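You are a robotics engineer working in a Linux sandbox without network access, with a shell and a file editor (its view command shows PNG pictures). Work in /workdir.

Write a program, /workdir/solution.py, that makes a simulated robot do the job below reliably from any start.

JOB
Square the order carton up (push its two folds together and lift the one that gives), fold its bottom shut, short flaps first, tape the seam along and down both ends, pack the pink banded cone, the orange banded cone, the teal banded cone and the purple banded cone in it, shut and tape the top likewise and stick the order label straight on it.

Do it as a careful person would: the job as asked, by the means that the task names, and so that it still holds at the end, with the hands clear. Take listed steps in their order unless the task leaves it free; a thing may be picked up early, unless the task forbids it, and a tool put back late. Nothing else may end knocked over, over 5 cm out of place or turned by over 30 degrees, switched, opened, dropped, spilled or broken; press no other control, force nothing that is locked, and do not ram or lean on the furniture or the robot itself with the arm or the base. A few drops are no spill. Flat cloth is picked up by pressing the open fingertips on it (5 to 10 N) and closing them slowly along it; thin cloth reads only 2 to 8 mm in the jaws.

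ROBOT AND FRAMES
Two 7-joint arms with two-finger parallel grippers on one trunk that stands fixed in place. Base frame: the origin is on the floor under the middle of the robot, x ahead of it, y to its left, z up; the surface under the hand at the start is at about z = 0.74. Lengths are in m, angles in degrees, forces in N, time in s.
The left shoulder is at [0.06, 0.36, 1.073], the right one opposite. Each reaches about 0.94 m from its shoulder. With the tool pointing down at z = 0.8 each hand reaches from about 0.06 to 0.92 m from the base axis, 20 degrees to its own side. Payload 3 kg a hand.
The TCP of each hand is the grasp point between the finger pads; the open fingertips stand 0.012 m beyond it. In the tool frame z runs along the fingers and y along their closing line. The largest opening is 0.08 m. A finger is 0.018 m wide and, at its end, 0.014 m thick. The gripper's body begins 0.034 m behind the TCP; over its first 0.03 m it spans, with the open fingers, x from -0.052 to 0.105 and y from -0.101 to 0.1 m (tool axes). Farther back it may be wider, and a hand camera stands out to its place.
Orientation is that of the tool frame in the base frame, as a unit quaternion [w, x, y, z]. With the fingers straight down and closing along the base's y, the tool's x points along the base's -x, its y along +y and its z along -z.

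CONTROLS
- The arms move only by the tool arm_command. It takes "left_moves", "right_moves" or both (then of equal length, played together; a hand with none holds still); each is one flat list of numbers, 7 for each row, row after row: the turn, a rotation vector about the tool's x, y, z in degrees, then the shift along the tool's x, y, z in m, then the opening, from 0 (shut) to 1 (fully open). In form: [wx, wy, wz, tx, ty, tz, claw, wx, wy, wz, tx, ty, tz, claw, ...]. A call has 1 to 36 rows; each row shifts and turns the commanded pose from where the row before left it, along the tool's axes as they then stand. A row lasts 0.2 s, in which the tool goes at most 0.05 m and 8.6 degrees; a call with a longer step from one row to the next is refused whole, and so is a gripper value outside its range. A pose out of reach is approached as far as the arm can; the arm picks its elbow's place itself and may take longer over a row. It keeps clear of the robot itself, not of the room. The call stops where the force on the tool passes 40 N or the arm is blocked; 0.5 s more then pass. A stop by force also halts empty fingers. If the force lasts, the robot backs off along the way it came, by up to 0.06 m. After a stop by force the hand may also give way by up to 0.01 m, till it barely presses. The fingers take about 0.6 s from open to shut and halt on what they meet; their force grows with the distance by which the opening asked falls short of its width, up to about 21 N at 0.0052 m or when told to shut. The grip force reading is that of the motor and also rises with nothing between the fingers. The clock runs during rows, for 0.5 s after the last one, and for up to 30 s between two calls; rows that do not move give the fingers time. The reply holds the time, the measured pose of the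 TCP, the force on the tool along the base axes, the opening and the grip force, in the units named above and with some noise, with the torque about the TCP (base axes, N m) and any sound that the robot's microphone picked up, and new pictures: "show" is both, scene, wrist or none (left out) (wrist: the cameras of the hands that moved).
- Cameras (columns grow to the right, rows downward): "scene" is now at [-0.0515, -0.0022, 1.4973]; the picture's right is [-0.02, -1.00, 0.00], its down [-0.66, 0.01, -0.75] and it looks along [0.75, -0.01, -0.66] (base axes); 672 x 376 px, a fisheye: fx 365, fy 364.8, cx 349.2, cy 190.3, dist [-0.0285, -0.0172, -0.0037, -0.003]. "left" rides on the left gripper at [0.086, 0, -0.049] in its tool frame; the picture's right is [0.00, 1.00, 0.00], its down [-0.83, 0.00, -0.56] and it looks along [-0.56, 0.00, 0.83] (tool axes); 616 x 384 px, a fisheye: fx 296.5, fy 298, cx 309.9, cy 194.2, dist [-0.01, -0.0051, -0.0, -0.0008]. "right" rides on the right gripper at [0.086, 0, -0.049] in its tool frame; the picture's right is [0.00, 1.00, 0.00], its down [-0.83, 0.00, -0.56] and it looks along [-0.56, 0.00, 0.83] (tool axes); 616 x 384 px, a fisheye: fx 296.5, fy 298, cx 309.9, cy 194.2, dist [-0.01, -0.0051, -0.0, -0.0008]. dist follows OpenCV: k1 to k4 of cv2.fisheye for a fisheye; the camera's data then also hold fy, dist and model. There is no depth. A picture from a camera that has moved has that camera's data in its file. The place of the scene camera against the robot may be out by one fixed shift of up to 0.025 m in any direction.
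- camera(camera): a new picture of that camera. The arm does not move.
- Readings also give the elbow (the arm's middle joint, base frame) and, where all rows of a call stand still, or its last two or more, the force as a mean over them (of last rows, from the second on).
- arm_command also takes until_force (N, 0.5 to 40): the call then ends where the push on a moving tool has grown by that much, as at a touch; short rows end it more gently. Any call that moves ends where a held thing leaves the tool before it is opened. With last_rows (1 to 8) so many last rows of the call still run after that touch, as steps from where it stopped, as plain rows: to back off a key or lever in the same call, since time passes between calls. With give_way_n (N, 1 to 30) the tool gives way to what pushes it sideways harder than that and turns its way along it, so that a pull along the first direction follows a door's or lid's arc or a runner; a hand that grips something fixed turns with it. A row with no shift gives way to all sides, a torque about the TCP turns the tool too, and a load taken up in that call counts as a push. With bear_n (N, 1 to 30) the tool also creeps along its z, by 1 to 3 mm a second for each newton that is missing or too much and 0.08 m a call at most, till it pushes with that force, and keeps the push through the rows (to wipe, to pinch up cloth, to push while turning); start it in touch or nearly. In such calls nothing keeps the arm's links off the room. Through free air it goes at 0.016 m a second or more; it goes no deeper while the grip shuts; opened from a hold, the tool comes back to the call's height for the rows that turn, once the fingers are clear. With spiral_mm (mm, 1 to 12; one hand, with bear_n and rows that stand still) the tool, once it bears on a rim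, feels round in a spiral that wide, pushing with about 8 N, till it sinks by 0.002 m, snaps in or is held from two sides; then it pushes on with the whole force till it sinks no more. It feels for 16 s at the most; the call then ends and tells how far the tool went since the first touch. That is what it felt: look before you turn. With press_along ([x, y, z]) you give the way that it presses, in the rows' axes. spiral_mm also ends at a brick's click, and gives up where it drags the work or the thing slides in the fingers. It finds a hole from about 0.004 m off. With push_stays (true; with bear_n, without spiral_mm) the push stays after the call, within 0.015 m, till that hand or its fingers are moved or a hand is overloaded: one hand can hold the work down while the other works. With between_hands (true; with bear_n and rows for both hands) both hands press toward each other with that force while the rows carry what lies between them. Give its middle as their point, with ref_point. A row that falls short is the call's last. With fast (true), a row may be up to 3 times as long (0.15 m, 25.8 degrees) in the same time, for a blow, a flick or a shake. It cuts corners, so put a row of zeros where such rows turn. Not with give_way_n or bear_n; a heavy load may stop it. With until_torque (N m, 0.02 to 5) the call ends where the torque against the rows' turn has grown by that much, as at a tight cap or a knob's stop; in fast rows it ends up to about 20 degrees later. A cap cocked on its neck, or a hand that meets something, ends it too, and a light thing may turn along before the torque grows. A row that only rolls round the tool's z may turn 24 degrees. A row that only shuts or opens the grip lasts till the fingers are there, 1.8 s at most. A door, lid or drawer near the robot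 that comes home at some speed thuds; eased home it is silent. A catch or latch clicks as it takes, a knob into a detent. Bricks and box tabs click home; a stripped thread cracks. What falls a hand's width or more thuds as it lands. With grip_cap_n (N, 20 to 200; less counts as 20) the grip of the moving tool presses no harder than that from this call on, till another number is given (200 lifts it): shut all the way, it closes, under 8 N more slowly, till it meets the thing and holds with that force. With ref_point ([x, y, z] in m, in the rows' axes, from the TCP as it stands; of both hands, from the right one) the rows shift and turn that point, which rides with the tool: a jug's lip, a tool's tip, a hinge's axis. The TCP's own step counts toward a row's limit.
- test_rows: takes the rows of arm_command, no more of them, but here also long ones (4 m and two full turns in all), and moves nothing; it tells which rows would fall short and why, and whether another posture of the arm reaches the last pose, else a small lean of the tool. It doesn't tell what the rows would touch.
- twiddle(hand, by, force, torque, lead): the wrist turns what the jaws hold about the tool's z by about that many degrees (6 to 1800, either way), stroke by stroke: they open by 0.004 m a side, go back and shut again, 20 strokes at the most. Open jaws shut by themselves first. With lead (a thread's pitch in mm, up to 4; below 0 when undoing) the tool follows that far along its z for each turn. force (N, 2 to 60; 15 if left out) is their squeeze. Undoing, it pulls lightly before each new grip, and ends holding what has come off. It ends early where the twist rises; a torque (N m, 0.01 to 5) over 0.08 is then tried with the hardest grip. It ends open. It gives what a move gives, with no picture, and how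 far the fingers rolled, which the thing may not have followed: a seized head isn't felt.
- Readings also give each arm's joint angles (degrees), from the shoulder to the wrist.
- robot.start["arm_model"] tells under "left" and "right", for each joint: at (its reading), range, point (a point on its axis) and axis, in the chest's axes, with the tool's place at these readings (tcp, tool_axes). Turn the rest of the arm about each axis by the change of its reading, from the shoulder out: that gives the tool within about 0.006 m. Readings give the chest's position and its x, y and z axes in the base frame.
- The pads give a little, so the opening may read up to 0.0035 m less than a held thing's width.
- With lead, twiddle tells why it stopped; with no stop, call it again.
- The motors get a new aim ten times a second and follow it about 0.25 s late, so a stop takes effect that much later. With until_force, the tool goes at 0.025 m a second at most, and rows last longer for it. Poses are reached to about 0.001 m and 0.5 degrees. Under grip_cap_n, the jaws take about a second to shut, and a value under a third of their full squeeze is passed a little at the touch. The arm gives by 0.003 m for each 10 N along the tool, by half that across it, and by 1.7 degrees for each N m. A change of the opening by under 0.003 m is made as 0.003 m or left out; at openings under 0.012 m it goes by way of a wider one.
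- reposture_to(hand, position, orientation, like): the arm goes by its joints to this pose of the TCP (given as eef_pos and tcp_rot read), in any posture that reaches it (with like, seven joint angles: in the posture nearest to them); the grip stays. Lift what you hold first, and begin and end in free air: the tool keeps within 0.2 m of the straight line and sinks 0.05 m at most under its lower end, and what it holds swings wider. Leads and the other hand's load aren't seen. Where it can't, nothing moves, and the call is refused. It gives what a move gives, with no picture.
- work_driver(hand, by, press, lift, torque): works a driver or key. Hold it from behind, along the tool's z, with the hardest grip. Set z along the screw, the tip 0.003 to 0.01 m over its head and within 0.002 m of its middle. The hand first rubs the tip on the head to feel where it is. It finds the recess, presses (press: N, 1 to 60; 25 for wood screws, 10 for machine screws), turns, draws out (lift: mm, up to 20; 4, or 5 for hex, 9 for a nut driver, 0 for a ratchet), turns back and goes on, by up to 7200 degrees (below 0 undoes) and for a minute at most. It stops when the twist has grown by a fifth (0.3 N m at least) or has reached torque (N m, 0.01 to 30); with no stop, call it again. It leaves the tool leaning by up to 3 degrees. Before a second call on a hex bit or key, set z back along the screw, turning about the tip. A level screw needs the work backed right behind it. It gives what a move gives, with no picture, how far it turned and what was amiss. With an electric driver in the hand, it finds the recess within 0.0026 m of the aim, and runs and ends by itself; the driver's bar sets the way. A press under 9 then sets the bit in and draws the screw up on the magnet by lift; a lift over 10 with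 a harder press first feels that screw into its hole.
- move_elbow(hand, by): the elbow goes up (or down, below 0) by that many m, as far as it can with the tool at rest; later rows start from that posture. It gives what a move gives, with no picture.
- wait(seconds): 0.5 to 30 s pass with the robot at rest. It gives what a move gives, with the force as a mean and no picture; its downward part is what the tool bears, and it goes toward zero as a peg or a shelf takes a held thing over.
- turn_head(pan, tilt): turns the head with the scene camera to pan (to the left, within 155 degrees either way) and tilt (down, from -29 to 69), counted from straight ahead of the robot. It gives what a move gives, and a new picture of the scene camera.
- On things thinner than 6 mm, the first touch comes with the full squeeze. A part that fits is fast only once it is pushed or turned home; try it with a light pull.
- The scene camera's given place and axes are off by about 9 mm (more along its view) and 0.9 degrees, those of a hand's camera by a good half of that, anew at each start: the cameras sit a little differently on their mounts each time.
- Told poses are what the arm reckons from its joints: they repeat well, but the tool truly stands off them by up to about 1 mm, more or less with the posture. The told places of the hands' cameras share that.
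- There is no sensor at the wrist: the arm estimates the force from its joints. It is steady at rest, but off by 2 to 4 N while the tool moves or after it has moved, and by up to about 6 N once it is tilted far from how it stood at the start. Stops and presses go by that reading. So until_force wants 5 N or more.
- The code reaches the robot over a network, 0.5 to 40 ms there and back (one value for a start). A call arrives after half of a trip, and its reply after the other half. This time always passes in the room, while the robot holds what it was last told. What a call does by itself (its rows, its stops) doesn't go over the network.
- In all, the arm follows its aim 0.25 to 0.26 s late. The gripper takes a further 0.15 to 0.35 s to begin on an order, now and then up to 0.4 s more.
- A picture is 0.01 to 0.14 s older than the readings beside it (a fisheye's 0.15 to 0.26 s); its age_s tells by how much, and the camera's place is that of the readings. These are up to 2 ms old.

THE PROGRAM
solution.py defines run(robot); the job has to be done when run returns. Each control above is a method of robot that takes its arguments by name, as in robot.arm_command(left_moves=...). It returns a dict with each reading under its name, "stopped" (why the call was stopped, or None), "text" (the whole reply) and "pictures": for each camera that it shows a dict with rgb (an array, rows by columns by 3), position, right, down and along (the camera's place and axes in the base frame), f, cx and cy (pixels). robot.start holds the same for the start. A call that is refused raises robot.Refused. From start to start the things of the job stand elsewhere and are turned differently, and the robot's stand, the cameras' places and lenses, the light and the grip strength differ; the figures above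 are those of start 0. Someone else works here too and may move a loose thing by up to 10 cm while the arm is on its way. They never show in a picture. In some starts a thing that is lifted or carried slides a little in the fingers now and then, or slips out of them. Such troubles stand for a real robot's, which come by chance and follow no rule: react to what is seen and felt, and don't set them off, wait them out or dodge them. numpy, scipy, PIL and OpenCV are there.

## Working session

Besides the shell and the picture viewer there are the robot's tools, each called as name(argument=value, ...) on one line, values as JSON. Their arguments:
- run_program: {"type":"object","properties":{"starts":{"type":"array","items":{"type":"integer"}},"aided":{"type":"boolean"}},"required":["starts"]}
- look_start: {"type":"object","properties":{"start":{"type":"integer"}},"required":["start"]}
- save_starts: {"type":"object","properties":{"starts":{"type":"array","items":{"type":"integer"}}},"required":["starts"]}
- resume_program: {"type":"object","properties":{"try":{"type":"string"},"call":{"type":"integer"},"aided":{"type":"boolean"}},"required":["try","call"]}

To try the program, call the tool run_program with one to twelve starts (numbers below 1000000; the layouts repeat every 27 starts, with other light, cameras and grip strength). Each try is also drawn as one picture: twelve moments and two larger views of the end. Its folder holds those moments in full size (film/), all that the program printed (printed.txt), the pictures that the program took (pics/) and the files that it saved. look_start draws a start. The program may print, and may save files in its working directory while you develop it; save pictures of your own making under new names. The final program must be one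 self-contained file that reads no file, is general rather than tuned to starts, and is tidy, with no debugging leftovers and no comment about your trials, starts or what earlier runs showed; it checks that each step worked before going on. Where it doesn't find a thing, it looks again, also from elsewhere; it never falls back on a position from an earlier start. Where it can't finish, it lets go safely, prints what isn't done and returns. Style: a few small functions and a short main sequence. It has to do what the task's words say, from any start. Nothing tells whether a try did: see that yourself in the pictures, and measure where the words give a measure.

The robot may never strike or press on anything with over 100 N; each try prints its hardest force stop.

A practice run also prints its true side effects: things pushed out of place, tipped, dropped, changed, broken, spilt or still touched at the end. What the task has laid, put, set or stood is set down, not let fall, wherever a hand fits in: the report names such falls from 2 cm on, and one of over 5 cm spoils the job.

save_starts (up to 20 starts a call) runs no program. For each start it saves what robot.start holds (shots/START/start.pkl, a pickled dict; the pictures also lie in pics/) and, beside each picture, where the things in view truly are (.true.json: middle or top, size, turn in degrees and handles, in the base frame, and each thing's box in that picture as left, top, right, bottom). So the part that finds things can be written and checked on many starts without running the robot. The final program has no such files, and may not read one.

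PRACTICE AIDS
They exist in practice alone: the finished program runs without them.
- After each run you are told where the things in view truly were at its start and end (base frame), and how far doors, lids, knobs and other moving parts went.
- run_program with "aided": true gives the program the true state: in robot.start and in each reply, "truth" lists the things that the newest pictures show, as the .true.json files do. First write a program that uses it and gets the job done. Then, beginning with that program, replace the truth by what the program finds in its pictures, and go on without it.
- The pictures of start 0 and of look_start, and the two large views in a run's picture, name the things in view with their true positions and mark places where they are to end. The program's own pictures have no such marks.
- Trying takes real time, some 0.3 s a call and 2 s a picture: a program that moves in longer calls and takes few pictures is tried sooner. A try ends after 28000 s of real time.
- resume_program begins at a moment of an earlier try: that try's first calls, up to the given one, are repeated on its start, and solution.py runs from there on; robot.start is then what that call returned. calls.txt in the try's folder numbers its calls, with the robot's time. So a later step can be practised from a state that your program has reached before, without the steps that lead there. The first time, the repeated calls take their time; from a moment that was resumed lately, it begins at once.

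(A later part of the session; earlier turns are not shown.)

run_program(starts=[2,6,10,12,13,23,25,26], aided=true)

```text
start 2: the program ran to its end; ended at 19 s after 19 calls; force stops 0; side effects: none; picture: runs/047_start2/film.png
truly, at the start (base frame, m): pink banded cone middle [0.403, -0.099, 0.787], turned 62.0 degrees; order carton inside top [0.525, 0.224, 0.818], turned -82.0 degrees; orange banded cone middle [0.569, -0.296, 0.787], turned 65.0 degrees; teal banded cone middle [0.474, -0.107, 0.787], turned 177.0 degrees; purple banded cone middle [0.438, -0.224, 0.787], turned -66.0 degrees; order label middle [0.659, -0.127, 0.815], turned -96.0 degrees; order carton left wall middle [0.575, 0.261, 0.748], turned to 2.0 degrees (shut 90.0, open 0.0); order carton left bottom flap middle [0.481, 0.247, 0.748], turned to 0.0 degrees (shut 90.0, open 0.0); order carton left top flap middle [0.669, 0.275, 0.748], turned to 0.0 degrees (shut 90.0, open 0.0); order carton front bottom flap middle [0.482, 0.217, 0.742], turned to 0.0 degrees (shut 90.0, open 0.0); order carton front top flap middle [0.677, 0.246, 0.742], turned to 0.0 degrees (shut 90.0, open 0.0); order carton back wall middle [0.601, 0.083, 0.751], turned to 178.0 degrees (shut 90.0, open 0.0); red tape gun middle [0.615, 0.429, 0.769], turned -3.0 degrees; order carton back bottom flap middle [0.503, 0.069, 0.751], turned to 0.0 degrees (shut 90.0, open 0.0); order carton back top flap middle [0.699, 0.098, 0.751], turned to 0.0 degrees (shut 90.0, open 0.0); order carton right wall middle [0.606, 0.053, 0.744], turned to 2.0 degrees (shut 90.0, open 0.0)
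truly, at the end (base frame, m): pink banded cone middle [0.403, -0.099, 0.787], turned 62.0 degrees; order carton inside top [0.525, 0.224, 0.818], turned -82.0 degrees; orange banded cone middle [0.569, -0.296, 0.787], turned 65.0 degrees; teal banded cone middle [0.474, -0.107, 0.787], turned 177.0 degrees; purple banded cone middle [0.438, -0.224, 0.787], turned -66.0 degrees; order label middle [0.659, -0.127, 0.815], turned -96.0 degrees; order carton left wall middle [0.575, 0.261, 0.748], turned to 2.0 degrees (shut 90.0, open 0.0); order carton left bottom flap middle [0.481, 0.247, 0.748], turned to 0.0 degrees (shut 90.0, open 0.0); order carton front bottom flap middle [0.482, 0.217, 0.742], turned to 0.0 degrees (shut 90.0, open 0.0); order carton back wall middle [0.601, 0.083, 0.751], turned to 178.0 degrees (shut 90.0, open 0.0); order carton back bottom flap middle [0.503, 0.069, 0.751], turned to 0.0 degrees (shut 90.0, open 0.0); order carton left top flap middle [0.669, 0.275, 0.748], turned to 0.0 degrees (shut 90.0, open 0.0); order carton right wall middle [0.606, 0.053, 0.744], turned to 2.0 degrees (shut 90.0, open 0.0); order carton front top flap middle [0.677, 0.246, 0.742], turned to 0.0 degrees (shut 90.0, open 0.0); order carton right bottom flap middle [0.512, 0.04, 0.744], turned to -0.0 degrees (shut 90.0, open 0.0); order carton back top flap middle [0.699, 0.098, 0.751], turned to 0.0 degrees (shut 90.0, open 0.0)
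truly, parts that move: order carton left wall turns from 90 (shut) to 0 (open) degrees: 2 at the start, 2 to 2 on the way, 2 at the end; order carton left bottom flap turns from 90 (shut) to 0 (open) degrees: 0 at the start, 0 to 0 on the way, 0 at the end; order carton left top flap turns from 90 (shut) to 0 (open) degrees: 0 at the start, 0 to 0 on the way, 0 at the end; order carton front bottom flap turns from 90 (shut) to 0 (open) degrees: 0 at the start, 0 to 0 on the way, 0 at the end; order carton front top flap turns from 90 (shut) to 0 (open) degrees: 0 at the start, 0 to 0 on the way, 0 at the end; order carton back wall turns from 90 (shut) to 0 (open) degrees: 178 at the start, 178 to 178 on the way, 178 at the end; order carton back bottom flap turns from 90 (shut) to 0 (open) degrees: 0 at the start, 0 to 0 on the way, 0 at the end; order carton back top flap turns from 90 (shut) to 0 (open) degrees: 0 at the start, 0 to 0 on the way, 0 at the end

start 6: the program ran to its end; ended at 18 s after 19 calls; force stops 0; side effects: none; picture: runs/047_start6/film.png
truly, at the start (base frame, m): pink banded cone middle [0.464, -0.232, 0.787], turned 81.0 degrees; order carton inside top [0.459, 0.168, 0.819], turned -70.0 degrees; orange banded cone middle [0.449, -0.121, 0.787], turned 49.0 degrees; teal banded cone middle [0.589, -0.11, 0.787], turned -87.0 degrees; purple banded cone middle [0.527, -0.293, 0.787], turned -89.0 degrees; order label middle [0.743, -0.155, 0.815], turned -86.0 degrees; order carton left wall middle [0.5, 0.215, 0.748], turned to 2.0 degrees (shut 90.0, open 0.0); order carton left bottom flap middle [0.411, 0.183, 0.748], turned to 0.0 degrees (shut 90.0, open 0.0); order carton front bottom flap middle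 [0.417, 0.153, 0.742], turned to -0.0 degrees (shut 90.0, open 0.0); order carton back wall middle [0.562, 0.046, 0.751], turned to 178.0 degrees (shut 90.0, open 0.0); order carton left top flap middle [0.589, 0.248, 0.748], turned to 0.0 degrees (shut 90.0, open 0.0); order carton front top flap middle [0.603, 0.221, 0.742], turned to -0.0 degrees (shut 90.0, open 0.0); order carton back bottom flap middle [0.469, 0.012, 0.751], turned to 0.0 degrees (shut 90.0, open 0.0); order carton right wall middle [0.572, 0.018, 0.744], turned to 2.0 degrees (shut 90.0, open 0.0); order carton back top flap middle [0.655, 0.081, 0.751], turned to 0.0 degrees (shut 90.0, open 0.0); order carton right bottom flap middle [0.483, -0.015, 0.744], turned to -0.0 degrees (shut 90.0, open 0.0)
truly, at the end (base frame, m): pink banded cone middle [0.464, -0.232, 0.787], turned 81.0 degrees; order carton inside top [0.459, 0.168, 0.819], turned -70.0 degrees; orange banded cone middle [0.449, -0.121, 0.787], turned 49.0 degrees; teal banded cone middle [0.589, -0.11, 0.787], turned -87.0 degrees; purple banded cone middle [0.527, -0.293, 0.787], turned -89.0 degrees; order label middle [0.743, -0.155, 0.815], turned -86.0 degrees; order carton left wall middle [0.5, 0.215, 0.748], turned to 2.0 degrees (shut 90.0, open 0.0); order carton left top flap middle [0.589, 0.248, 0.748], turned to 0.0 degrees (shut 90.0, open 0.0); order carton front top flap middle [0.603, 0.221, 0.742], turned to -0.0 degrees (shut 90.0, open 0.0); order carton back wall middle [0.562, 0.046, 0.751], turned to 178.0 degrees (shut 90.0, open 0.0); order carton left bottom flap middle [0.411, 0.183, 0.748], turned to 0.0 degrees (shut 90.0, open 0.0); order carton back top flap middle [0.655, 0.081, 0.751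], turned to 0.0 degrees (shut 90.0, open 0.0); order carton front bottom flap middle [0.417, 0.153, 0.742], turned to -0.0 degrees (shut 90.0, open 0.0); red tape gun middle [0.596, 0.386, 0.769], turned 1.0 degrees; order carton back bottom flap middle [0.469, 0.012, 0.751], turned to 0.0 degrees (shut 90.0, open 0.0)
truly, parts that move: order carton left wall turns from 90 (shut) to 0 (open) degrees: 2 at the start, 2 to 2 on the way, 2 at the end; order carton left bottom flap turns from 90 (shut) to 0 (open) degrees: 0 at the start, 0 to 0 on the way, 0 at the end; order carton front bottom flap turns from 90 (shut) to 0 (open) degrees: -0 at the start, -0 to -0 on the way, -0 at the end; order carton back wall turns from 90 (shut) to 0 (open) degrees: 178 at the start, 178 to 178 on the way, 178 at the end; order carton left top flap turns from 90 (shut) to 0 (open) degrees: 0 at the start, 0 to 0 on the way, 0 at the end; order carton front top flap turns from 90 (shut) to 0 (open) degrees: -0 at the start, -0 to -0 on the way, -0 at the end; order carton back bottom flap turns from 90 (shut) to 0 (open) degrees: 0 at the start, 0 to 0 on the way, 0 at the end; order carton right wall turns from 90 (shut) to 0 (open) degrees: 2 at the start, 2 to 2 on the way, 2 at the end

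start 10: the program ran to its end; ended at 19 s after 19 calls; force stops 0; side effects: none; picture: runs/047_start10/film.png
truly, at the start (base frame, m): pink banded cone middle [0.542, -0.283, 0.787], turned 2.0 degrees; order carton inside top [0.455, 0.2, 0.818], turned -79.0 degrees; orange banded cone middle [0.469, -0.262, 0.787], turned 142.0 degrees; teal banded cone middle [0.419, -0.171, 0.787], turned 25.0 degrees; purple banded cone middle [0.653, -0.239, 0.787], turned 153.0 degrees; order label middle [0.564, -0.107, 0.815], turned -87.0 degrees; order carton left top flap middle [0.597, 0.258, 0.748], turned to 0.0 degrees (shut 90.0, open 0.0); order carton front top flap middle [0.606, 0.229, 0.742], turned to 0.0 degrees (shut 90.0, open 0.0); order carton back top flap middle [0.634, 0.081, 0.751], turned to 0.0 degrees (shut 90.0, open 0.0); order carton left wall middle [0.503, 0.24, 0.748], turned to 2.0 degrees (shut 90.0, open 0.0); order carton back wall middle [0.537, 0.063, 0.751], turned to 178.0 degrees (shut 90.0, open 0.0); label feeder middle [0.59, -0.106, 0.777], turned -87.0 degrees; leaflet middle [0.865, 0.222, 0.873], turned -86.0 degrees; order carton left bottom flap middle [0.41, 0.222, 0.748], turned to 0.0 degrees (shut 90.0, open 0.0); order carton front bottom flap middle [0.412, 0.192, 0.742], turned to 0.0 degrees (shut 90.0, open 0.0); order carton back bottom flap middle [0.439, 0.045, 0.751], turned to 0.0 degrees (shut 90.0, open 0.0)
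truly, at the end (base frame, m): pink banded cone middle [0.542, -0.283, 0.787], turned 2.0 degrees; order carton inside top [0.455, 0.2, 0.818], turned -79.0 degrees; orange banded cone middle [0.469, -0.262, 0.787], turned 142.0 degrees; teal banded cone middle [0.419, -0.171, 0.787], turned 25.0 degrees; purple banded cone middle [0.653, -0.239, 0.787], turned 153.0 degrees; order label middle [0.564, -0.107, 0.815], turned -87.0 degrees; order carton left wall middle [0.503, 0.24, 0.748], turned to 2.0 degrees (shut 90.0, open 0.0); order carton left top flap middle [0.597, 0.258, 0.748], turned to 0.0 degrees (shut 90.0, open 0.0); order carton front top flap middle [0.606, 0.229, 0.742], turned to 0.0 degrees (shut 90.0, open 0.0); order carton back wall middle [0.537, 0.063, 0.751], turned to 178.0 degrees (shut 90.0, open 0.0); order carton back top flap middle [0.634, 0.081, 0.751], turned to 0.0 degrees (shut 90.0, open 0.0); order carton left bottom flap middle [0.41, 0.222, 0.748], turned to 0.0 degrees (shut 90.0, open 0.0); order carton front bottom flap middle [0.412, 0.192, 0.742], turned to 0.0 degrees (shut 90.0, open 0.0); order carton back bottom flap middle [0.439, 0.045, 0.751], turned to 0.0 degrees (shut 90.0, open 0.0); order carton right bottom flap middle [0.449, 0.016, 0.744], turned to -0.0 degrees (shut 90.0, open 0.0); red tape gun middle [0.576, 0.427, 0.769], turned 7.0 degrees
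truly, parts that move: order carton left top flap turns from 90 (shut) to 0 (open) degrees: 0 at the start, 0 to 0 on the way, 0 at the end; order carton front top flap turns from 90 (shut) to 0 (open) degrees: 0 at the start, 0 to 0 on the way, 0 at the end; order carton back top flap turns from 90 (shut) to 0 (open) degrees: 0 at the start, 0 to 0 on the way, 0 at the end; order carton left wall turns from 90 (shut) to 0 (open) degrees: 2 at the start, 2 to 2 on the way, 2 at the end; order carton back wall turns from 90 (shut) to 0 (open) degrees: 178 at the start, 178 to 178 on the way, 178 at the end; order carton left bottom flap turns from 90 (shut) to 0 (open) degrees: 0 at the start, 0 to 0 on the way, 0 at the end; order carton front bottom flap turns from 90 (shut) to 0 (open) degrees: 0 at the start, 0 to 0 on the way, 0 at the end; order carton back bottom flap turns from 90 (shut) to 0 (open) degrees: 0 at the start, 0 to 0 on the way, 0 at the end

start 12: the program ran to its end; ended at 19 s after 19 calls; force stops 0; side effects: none; picture: runs/047_start12/film.png
truly, at the start (base frame, m): pink banded cone middle [0.499, -0.146, 0.787], turned 137.0 degrees; order carton inside top [0.473, 0.18, 0.818], turned -94.0 degrees; orange banded cone middle [0.355, -0.334, 0.787], turned -144.0 degrees; teal banded cone middle [0.395, -0.179, 0.787], turned -158.0 degrees; purple banded cone middle [0.484, -0.325, 0.787], turned -40.0 degrees; order label middle [0.609, -0.153, 0.815], turned -82.0 degrees; leaflet middle [0.799, 0.23, 0.873], turned -103.0 degrees; order carton left top flap middle [0.624, 0.2, 0.748], turned to 0.0 degrees (shut 90.0, open 0.0); order carton front top flap middle [0.626, 0.17, 0.742], turned to 0.0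 degrees (shut 90.0, open 0.0); order carton back top flap middle [0.616, 0.02, 0.751], turned to 0.0 degrees (shut 90.0, open 0.0); order carton left wall middle [0.529, 0.206, 0.748], turned to 2.0 degrees (shut 90.0, open 0.0); order carton back wall middle [0.517, 0.027, 0.751], turned to 178.0 degrees (shut 90.0, open 0.0); label feeder middle [0.635, -0.149, 0.777], turned -82.0 degrees; order carton right wall middle [0.515, -0.003, 0.744], turned to 2.0 degrees (shut 90.0, open 0.0); order carton left bottom flap middle [0.435, 0.213, 0.748], turned to 0.0 degrees (shut 90.0, open 0.0); order carton front bottom flap middle [0.429, 0.183, 0.742], turned to 0.0 degrees (shut 90.0, open 0.0)
truly, at the end (base frame, m): pink banded cone middle [0.499, -0.146, 0.787], turned 137.0 degrees; order carton inside top [0.473, 0.18, 0.818], turned -94.0 degrees; orange banded cone middle [0.355, -0.334, 0.787], turned -144.0 degrees; teal banded cone middle [0.395, -0.179, 0.787], turned -158.0 degrees; purple banded cone middle [0.484, -0.325, 0.787], turned -40.0 degrees; order label middle [0.609, -0.153, 0.815], turned -82.0 degrees; order carton left wall middle [0.529, 0.206, 0.748], turned to 2.0 degrees (shut 90.0, open 0.0); order carton left top flap middle [0.624, 0.2, 0.748], turned to 0.0 degrees (shut 90.0, open 0.0); order carton front top flap middle [0.626, 0.17, 0.742], turned to 0.0 degrees (shut 90.0, open 0.0); order carton left bottom flap middle [0.435, 0.213, 0.748], turned to 0.0 degrees (shut 90.0, open 0.0); leaflet middle [0.799, 0.23, 0.873], turned -103.0 degrees; order carton front bottom flap middle [0.429, 0.183, 0.742], turned to 0.0 degrees (shut 90.0, open 0.0); order carton back wall middle [0.517, 0.027, 0.751], turned to 178.0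 degrees (shut 90.0, open 0.0); red tape gun middle [0.485, 0.379, 0.769], turned 4.0 degrees; order carton back top flap middle [0.616, 0.02, 0.751], turned to 0.0 degrees (shut 90.0, open 0.0); order carton back bottom flap middle [0.419, 0.033, 0.751], turned to 0.0 degrees (shut 90.0, open 0.0)
truly, parts that move: order carton left top flap turns from 90 (shut) to 0 (open) degrees: 0 at the start, 0 to 0 on the way, 0 at the end; order carton front top flap turns from 90 (shut) to 0 (open) degrees: 0 at the start, 0 to 0 on the way, 0 at the end; order carton back top flap turns from 90 (shut) to 0 (open) degrees: 0 at the start, 0 to 0 on the way, 0 at the end; order carton left wall turns from 90 (shut) to 0 (open) degrees: 2 at the start, 2 to 2 on the way, 2 at the end; order carton back wall turns from 90 (shut) to 0 (open) degrees: 178 at the start, 178 to 178 on the way, 178 at the end; order carton right wall turns from 90 (shut) to 0 (open) degrees: 2 at the start, 2 to 2 on the way, 2 at the end; order carton left bottom flap turns from 90 (shut) to 0 (open) degrees: 0 at the start, 0 to 0 on the way, 0 at the end; order carton front bottom flap turns from 90 (shut) to 0 (open) degrees: 0 at the start, 0 to 0 on the way, 0 at the end

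start 13: the program ran to its end; ended at 21 s after 19 calls; force stops 0; side effects: none; picture: runs/047_start13/film.png
truly, at the start (base frame, m): pink banded cone middle [0.393, -0.251, 0.787], turned -165.0 degrees; order carton inside top [0.549, 0.302, 0.818], turned -100.0 degrees; orange banded cone middle [0.414, -0.073, 0.787], turned 6.0 degrees; teal banded cone middle [0.513, -0.015, 0.787], turned -6.0 degrees; purple banded cone middle [0.552, -0.255, 0.787], turned -31.0 degrees; order label middle [0.619, -0.06, 0.815], turned -99.0 degrees; order carton back wall middle [0.577, 0.145, 0.751], turned to 178.0 degrees (shut 90.0, open 0.0); label feeder middle [0.645, -0.065, 0.777], turned -99.0 degrees; order carton left wall middle [0.608, 0.322, 0.748], turned to 2.0 degrees (shut 90.0, open 0.0); order carton back bottom flap middle [0.479, 0.162, 0.751], turned to 0.0 degrees (shut 90.0, open 0.0); order carton right wall middle [0.572, 0.115, 0.744], turned to 2.0 degrees (shut 90.0, open 0.0); order carton front bottom flap middle [0.505, 0.31, 0.742], turned to 0.0 degrees (shut 90.0, open 0.0); order carton left bottom flap middle [0.514, 0.339, 0.748], turned to 0.0 degrees (shut 90.0, open 0.0); order carton back top flap middle [0.674, 0.128, 0.751], turned to 0.0 degrees (shut 90.0, open 0.0); order carton front top flap middle [0.7, 0.276, 0.742], turned to 0.0 degrees (shut 90.0, open 0.0); order carton left top flap middle [0.701, 0.306, 0.748], turned to 0.0 degrees (shut 90.0, open 0.0)
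truly, at the end (base frame, m): pink banded cone middle [0.393, -0.251, 0.787], turned -165.0 degrees; order carton inside top [0.549, 0.302, 0.818], turned -100.0 degrees; orange banded cone middle [0.414, -0.073, 0.787], turned 6.0 degrees; teal banded cone middle [0.513, -0.015, 0.787], turned -6.0 degrees; purple banded cone middle [0.552, -0.255, 0.787], turned -31.0 degrees; order label middle [0.619, -0.06, 0.815], turned -99.0 degrees; order carton back wall middle [0.577, 0.145, 0.751], turned to 178.0 degrees (shut 90.0, open 0.0); order carton back bottom flap middle [0.479, 0.162, 0.751], turned to 0.0 degrees (shut 90.0, open 0.0); order carton back top flap middle [0.674, 0.128, 0.751], turned to 0.0 degrees (shut 90.0, open 0.0); order carton front bottom flap middle [0.505, 0.31, 0.742], turned to 0.0 degrees (shut 90.0, open 0.0); order carton left wall middle [0.608, 0.322, 0.748], turned to 2.0 degrees (shut 90.0, open 0.0); order carton left bottom flap middle [0.514, 0.339, 0.748], turned to 0.0 degrees (shut 90.0, open 0.0); order carton front top flap middle [0.7, 0.276, 0.742], turned to 0.0 degrees (shut 90.0, open 0.0); order carton left top flap middle [0.701, 0.306, 0.748], turned to 0.0 degrees (shut 90.0, open 0.0); leaflet middle [0.847, 0.077, 0.873], turned -96.0 degrees; label feeder middle [0.645, -0.065, 0.777], turned -99.0 degrees
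truly, parts that move: order carton back wall turns from 90 (shut) to 0 (open) degrees: 178 at the start, 178 to 178 on the way, 178 at the end; order carton left wall turns from 90 (shut) to 0 (open) degrees: 2 at the start, 2 to 2 on the way, 2 at the end; order carton back bottom flap turns from 90 (shut) to 0 (open) degrees: 0 at the start, 0 to 0 on the way, 0 at the end; order carton right wall turns from 90 (shut) to 0 (open) degrees: 2 at the start, 2 to 2 on the way, 2 at the end; order carton front bottom flap turns from 90 (shut) to 0 (open) degrees: 0 at the start, 0 to 0 on the way, 0 at the end; order carton left bottom flap turns from 90 (shut) to 0 (open) degrees: 0 at the start, 0 to 0 on the way, 0 at the end; order carton back top flap turns from 90 (shut) to 0 (open) degrees: 0 at the start, 0 to 0 on the way, 0 at the end; order carton front top flap turns from 90 (shut) to 0 (open) degrees: 0 at the start, 0 to 0 on the way, 0 at the end

start 23: the program ran to its end; ended at 20 s after 19 calls; force stops 0; side effects: none; picture: runs/047_start23/film.png
truly, at the start (base frame, m): pink banded cone middle [0.34, -0.103, 0.787], turned -3.0 degrees; order carton inside top [0.404, 0.194, 0.818], turned -84.0 degrees; orange banded cone middle [0.503, -0.168, 0.787], turned 64.0 degrees; teal banded cone middle [0.644, 0.068, 0.787], turned 112.0 degrees; purple banded cone middle [0.49, -0.287, 0.787], turned -40.0 degrees; order label middle [0.618, -0.103, 0.815], turned -112.0 degrees; label feeder middle [0.642, -0.113, 0.777], turned -112.0 degrees; order carton left wall middle [0.455, 0.23, 0.748], turned to 2.0 degrees (shut 90.0, open 0.0); order carton left top flap middle [0.549, 0.24, 0.748], turned to 0.0 degrees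 (shut 90.0, open 0.0); order carton front top flap middle [0.556, 0.211, 0.742], turned to 0.0 degrees (shut 90.0, open 0.0); order carton left bottom flap middle [0.361, 0.22, 0.748], turned to 0.0 degrees (shut 90.0, open 0.0); order carton front bottom flap middle [0.36, 0.19, 0.742], turned to 0.0 degrees (shut 90.0, open 0.0); red tape gun middle [0.577, 0.434, 0.769], turned 0.0 degrees; order carton back wall middle [0.474, 0.051, 0.751], turned to 178.0 degrees (shut 90.0, open 0.0); order carton back top flap middle [0.573, 0.062, 0.751], turned to 0.0 degrees (shut 90.0, open 0.0); order carton back bottom flap middle [0.376, 0.041, 0.751], turned to 0.0 degrees (shut 90.0, open 0.0)
truly, at the end (base frame, m): pink banded cone middle [0.34, -0.103, 0.787], turned -3.0 degrees; order carton inside top [0.404, 0.194, 0.818], turned -84.0 degrees; orange banded cone middle [0.503, -0.168, 0.787], turned 64.0 degrees; teal banded cone middle [0.644, 0.068, 0.787], turned 112.0 degrees; purple banded cone middle [0.49, -0.287, 0.787], turned -40.0 degrees; order label middle [0.618, -0.103, 0.815], turned -112.0 degrees; order carton left top flap middle [0.549, 0.24, 0.748], turned to 0.0 degrees (shut 90.0, open 0.0); order carton front top flap middle [0.556, 0.211, 0.742], turned to 0.0 degrees (shut 90.0, open 0.0); order carton left wall middle [0.455, 0.23, 0.748], turned to 2.0 degrees (shut 90.0, open 0.0); order carton back top flap middle [0.573, 0.062, 0.751], turned to 0.0 degrees (shut 90.0, open 0.0); order carton back wall middle [0.474, 0.051, 0.751], turned to 178.0 degrees (shut 90.0, open 0.0); order carton right wall middle [0.478, 0.021, 0.744], turned to 2.0 degrees (shut 90.0, open 0.0); order carton left bottom flap middle [0.361, 0.22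, 0.748], turned to 0.0 degrees (shut 90.0, open 0.0); order carton front bottom flap middle [0.36, 0.19, 0.742], turned to 0.0 degrees (shut 90.0, open 0.0); order carton back bottom flap middle [0.376, 0.041, 0.751], turned to 0.0 degrees (shut 90.0, open 0.0); leaflet middle [0.847, 0.091, 0.873], turned -88.0 degrees
truly, parts that move: order carton left wall turns from 90 (shut) to 0 (open) degrees: 2 at the start, 2 to 2 on the way, 2 at the end; order carton left top flap turns from 90 (shut) to 0 (open) degrees: 0 at the start, 0 to 0 on the way, 0 at the end; order carton front top flap turns from 90 (shut) to 0 (open) degrees: 0 at the start, 0 to 0 on the way, 0 at the end; order carton left bottom flap turns from 90 (shut) to 0 (open) degrees: 0 at the start, 0 to 0 on the way, 0 at the end; order carton front bottom flap turns from 90 (shut) to 0 (open) degrees: 0 at the start, 0 to 0 on the way, 0 at the end; order carton back wall turns from 90 (shut) to 0 (open) degrees: 178 at the start, 178 to 178 on the way, 178 at the end; order carton back top flap turns from 90 (shut) to 0 (open) degrees: 0 at the start, 0 to 0 on the way, 0 at the end; order carton back bottom flap turns from 90 (shut) to 0 (open) degrees: 0 at the start, 0 to 0 on the way, 0 at the end

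start 25: the program ran to its end; ended at 18 s after 19 calls; force stops 0; side effects: none; picture: runs/047_start25/film.png
truly, at the start (base frame, m): pink banded cone middle [0.498, 0.127, 0.787], turned 134.0 degrees; order carton inside top [0.664, 0.194, 0.819], turned -83.0 degrees; orange banded cone middle [0.472, -0.096, 0.787], turned -139.0 degrees; teal banded cone middle [0.591, -0.223, 0.787], turned 105.0 degrees; purple banded cone middle [0.491, -0.242, 0.787], turned -85.0 degrees; order label middle [0.728, -0.172, 0.815], turned -86.0 degrees; order carton left bottom flap middle [0.62, 0.219, 0.748], turned to 0.0 degrees (shut 90.0, open 0.0); label feeder middle [0.754, -0.17, 0.777], turned -86.0 degrees; order carton front bottom flap middle [0.62, 0.188, 0.742], turned to -0.0 degrees (shut 90.0, open 0.0); order carton back bottom flap middle [0.639, 0.04, 0.751], turned to 0.0 degrees (shut 90.0, open 0.0); order carton left wall middle [0.715, 0.231, 0.748], turned to 2.0 degrees (shut 90.0, open 0.0); red tape gun middle [0.604, 0.407, 0.769], turned -1.0 degrees; order carton right bottom flap middle [0.647, 0.01, 0.744], turned to -0.0 degrees (shut 90.0, open 0.0); order carton back wall middle [0.737, 0.052, 0.751], turned to 178.0 degrees (shut 90.0, open 0.0); order carton right wall middle [0.741, 0.022, 0.744], turned to 2.0 degrees (shut 90.0, open 0.0); order carton left top flap middle [0.809, 0.243, 0.748], turned to 0.0 degrees (shut 90.0, open 0.0)
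truly, at the end (base frame, m): pink banded cone middle [0.498, 0.127, 0.787], turned 134.0 degrees; order carton inside top [0.664, 0.194, 0.819], turned -83.0 degrees; orange banded cone middle [0.472, -0.096, 0.787], turned -139.0 degrees; teal banded cone middle [0.591, -0.223, 0.787], turned 105.0 degrees; purple banded cone middle [0.491, -0.242, 0.787], turned -85.0 degrees; order label middle [0.728, -0.172, 0.815], turned -86.0 degrees; order carton left bottom flap middle [0.62, 0.219, 0.748], turned to 0.0 degrees (shut 90.0, open 0.0); order carton front bottom flap middle [0.62, 0.188, 0.742], turned to -0.0 degrees (shut 90.0, open 0.0); order carton back bottom flap middle [0.639, 0.04, 0.751], turned to 0.0 degrees (shut 90.0, open 0.0); order carton left wall middle [0.715, 0.231, 0.748], turned to 2.0 degrees (shut 90.0, open 0.0); red tape gun middle [0.604, 0.407, 0.769], turned -1.0 degrees; order carton back wall middle [0.737, 0.052, 0.751], turned to 178.0 degrees (shut 90.0, open 0.0); order carton right wall middle [0.741, 0.022, 0.744], turned to 2.0 degrees (shut 90.0, open 0.0); order carton left top flap middle [0.809, 0.243, 0.748], turned to 0.0 degrees (shut 90.0, open 0.0)
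truly, parts that move: order carton left bottom flap turns from 90 (shut) to 0 (open) degrees: 0 at the start, 0 to 0 on the way, 0 at the end; order carton front bottom flap turns from 90 (shut) to 0 (open) degrees: -0 at the start, -0 to -0 on the way, -0 at the end; order carton back bottom flap turns from 90 (shut) to 0 (open) degrees: 0 at the start, 0 to 0 on the way, 0 at the end; order carton left wall turns from 90 (shut) to 0 (open) degrees: 2 at the start, 2 to 2 on the way, 2 at the end; order carton right bottom flap turns from 90 (shut) to 0 (open) degrees: -0 at the start, -0 to -0 on the way, -0 at the end; order carton back wall turns from 90 (shut) to 0 (open) degrees: 178 at the start, 178 to 178 on the way, 178 at the end; order carton right wall turns from 90 (shut) to 0 (open) degrees: 2 at the start, 2 to 2 on the way, 2 at the end; order carton left top flap turns from 90 (shut) to 0 (open) degrees: 0 at the start, 0 to 0 on the way, 0 at the end

start 26: the program ran to its end; ended at 19 s after 19 calls; force stops 0; side effects: none; picture: runs/047_start26/film.png
truly, at the start (base frame, m): pink banded cone middle [0.331, -0.175, 0.787], turned -63.0 degrees; order carton inside top [0.473, 0.186, 0.818], turned -118.0 degrees; orange banded cone middle [0.42, -0.236, 0.787], turned 69.0 degrees; teal banded cone middle [0.349, -0.082, 0.787], turned -121.0 degrees; purple banded cone middle [0.438, -0.152, 0.787], turned 18.0 degrees; order label middle [0.644, -0.053, 0.815], turned -93.0 degrees; order carton left wall middle [0.535, 0.188, 0.748], turned to 2.0 degrees (shut 90.0, open 0.0); order carton left bottom flap middle [0.451, 0.232, 0.748], turned to 0.0 degrees (shut 90.0, open 0.0); order carton front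 bottom flap middle [0.434, 0.207, 0.742], turned to 0.0 degrees (shut 90.0, open 0.0); order carton left top flap middle [0.619, 0.144, 0.748], turned to 0.0 degrees (shut 90.0, open 0.0); order carton front top flap middle [0.609, 0.115, 0.742], turned to 0.0 degrees (shut 90.0, open 0.0); order carton back wall middle [0.452, 0.028, 0.751], turned to 178.0 degrees (shut 90.0, open 0.0); order carton back bottom flap middle [0.364, 0.074, 0.751], turned to 0.0 degrees (shut 90.0, open 0.0); order carton back top flap middle [0.54, -0.018, 0.751], turned to 0.0 degrees (shut 90.0, open 0.0); label feeder middle [0.67, -0.054, 0.777], turned -93.0 degrees; order carton right wall middle [0.438, 0.001, 0.744], turned to 2.0 degrees (shut 90.0, open 0.0)
truly, at the end (base frame, m): pink banded cone middle [0.331, -0.175, 0.787], turned -63.0 degrees; order carton inside top [0.473, 0.186, 0.818], turned -118.0 degrees; orange banded cone middle [0.42, -0.236, 0.787], turned 69.0 degrees; teal banded cone middle [0.349, -0.082, 0.787], turned -121.0 degrees; purple banded cone middle [0.438, -0.152, 0.787], turned 18.0 degrees; order label middle [0.644, -0.053, 0.815], turned -93.0 degrees; order carton left wall middle [0.535, 0.188, 0.748], turned to 2.0 degrees (shut 90.0, open 0.0); order carton left top flap middle [0.619, 0.144, 0.748], turned to 0.0 degrees (shut 90.0, open 0.0); order carton left bottom flap middle [0.451, 0.232, 0.748], turned to 0.0 degrees (shut 90.0, open 0.0); order carton front top flap middle [0.609, 0.115, 0.742], turned to 0.0 degrees (shut 90.0, open 0.0); order carton front bottom flap middle [0.434, 0.207, 0.742], turned to 0.0 degrees (shut 90.0, open 0.0); order carton back wall middle [0.452, 0.028, 0.751], turned to 178.0 degrees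 (shut 90.0, open 0.0); leaflet middle [0.834, 0.255, 0.873], turned -80.0 degrees; order carton back top flap middle [0.54, -0.018, 0.751], turned to 0.0 degrees (shut 90.0, open 0.0); order carton back bottom flap middle [0.364, 0.074, 0.751], turned to 0.0 degrees (shut 90.0, open 0.0); order carton right wall middle [0.438, 0.001, 0.744], turned to 2.0 degrees (shut 90.0, open 0.0)
truly, parts that move: order carton left wall turns from 90 (shut) to 0 (open) degrees: 2 at the start, 2 to 2 on the way, 2 at the end; order carton left bottom flap turns from 90 (shut) to 0 (open) degrees: 0 at the start, 0 to 0 on the way, 0 at the end; order carton front bottom flap turns from 90 (shut) to 0 (open) degrees: 0 at the start, 0 to 0 on the way, 0 at the end; order carton left top flap turns from 90 (shut) to 0 (open) degrees: 0 at the start, 0 to 0 on the way, 0 at the end; order carton front top flap turns from 90 (shut) to 0 (open) degrees: 0 at the start, 0 to 0 on the way, 0 at the end; order carton back wall turns from 90 (shut) to 0 (open) degrees: 178 at the start, 178 to 178 on the way, 178 at the end; order carton back bottom flap turns from 90 (shut) to 0 (open) degrees: 0 at the start, 0 to 0 on the way, 0 at the end; order carton back top flap turns from 90 (shut) to 0 (open) degrees: 0 at the start, 0 to 0 on the way, 0 at the end
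```

```bash
cd /workdir; ls; ls src dev; cat mk.sh; wc -l src/* dev/*.py; ls runs | tail -20
```

```text
__pycache__
cam.py
dev
last.sh
mk.sh
mont.py
pics
runs
shots
solution.py
src
start0
tab.py
truth0.pkl
v
dev:
base.py
dbg.py
e1.py
e10.py
e11.py
e12.py
e13.py
e14.py
e15.py
e16.py
e17.py
e18.py
e19.py
e2.py
e20.py
e21.py
e22.py
e23.py
e24.py
e25.py
e26.py
e27.py
e28.py
e29.py
e3.py
e4.py
e5.py
e6.py
e7.py
e8.py
e9.py
kin.py
off.py
s1.py
s2.py
s3.py
start.py
steps.py

src:
a_core.py
dbg.py
t1.py
#!/bin/bash
cd /workdir; cat "$@" > solution.py; python3 -m py_compile solution.py
  275 src/a_core.py
   38 src/dbg.py
   12 src/t1.py
   74 dev/base.py
   37 dev/dbg.py
   22 dev/e1.py
   25 dev/e10.py
   14 dev/e11.py
   16 dev/e12.py
   19 dev/e13.py
   20 dev/e14.py
   12 dev/e15.py
   14 dev/e16.py
   16 dev/e17.py
   11 dev/e18.py
    7 dev/e19.py
   21 dev/e2.py
    9 dev/e20.py
   10 dev/e21.py
   20 dev/e22.py
   13 dev/e23.py
    9 dev/e24.py
   10 dev/e25.py
    8 dev/e26.py
   13 dev/e27.py
   10 dev/e28.py
   14 dev/e29.py
   22 dev/e3.py
    9 dev/e4.py
   23 dev/e5.py
   18 dev/e6.py
   27 dev/e7.py
   15 dev/e8.py
   22 dev/e9.py
   35 dev/kin.py
   29 dev/off.py
   19 dev/s1.py
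    9 dev/s2.py
   14 dev/s3.py
    1 dev/start.py
  111 dev/steps.py
 1103 total
035_start16
036_start16
037_start16
038_start16
039_start16
040_start16
041_start16
042_start16
043_start16
044_start16
045_start16
046_start16
047_start10
047_start12
047_start13
047_start2
047_start23
047_start25
047_start26
047_start6
```

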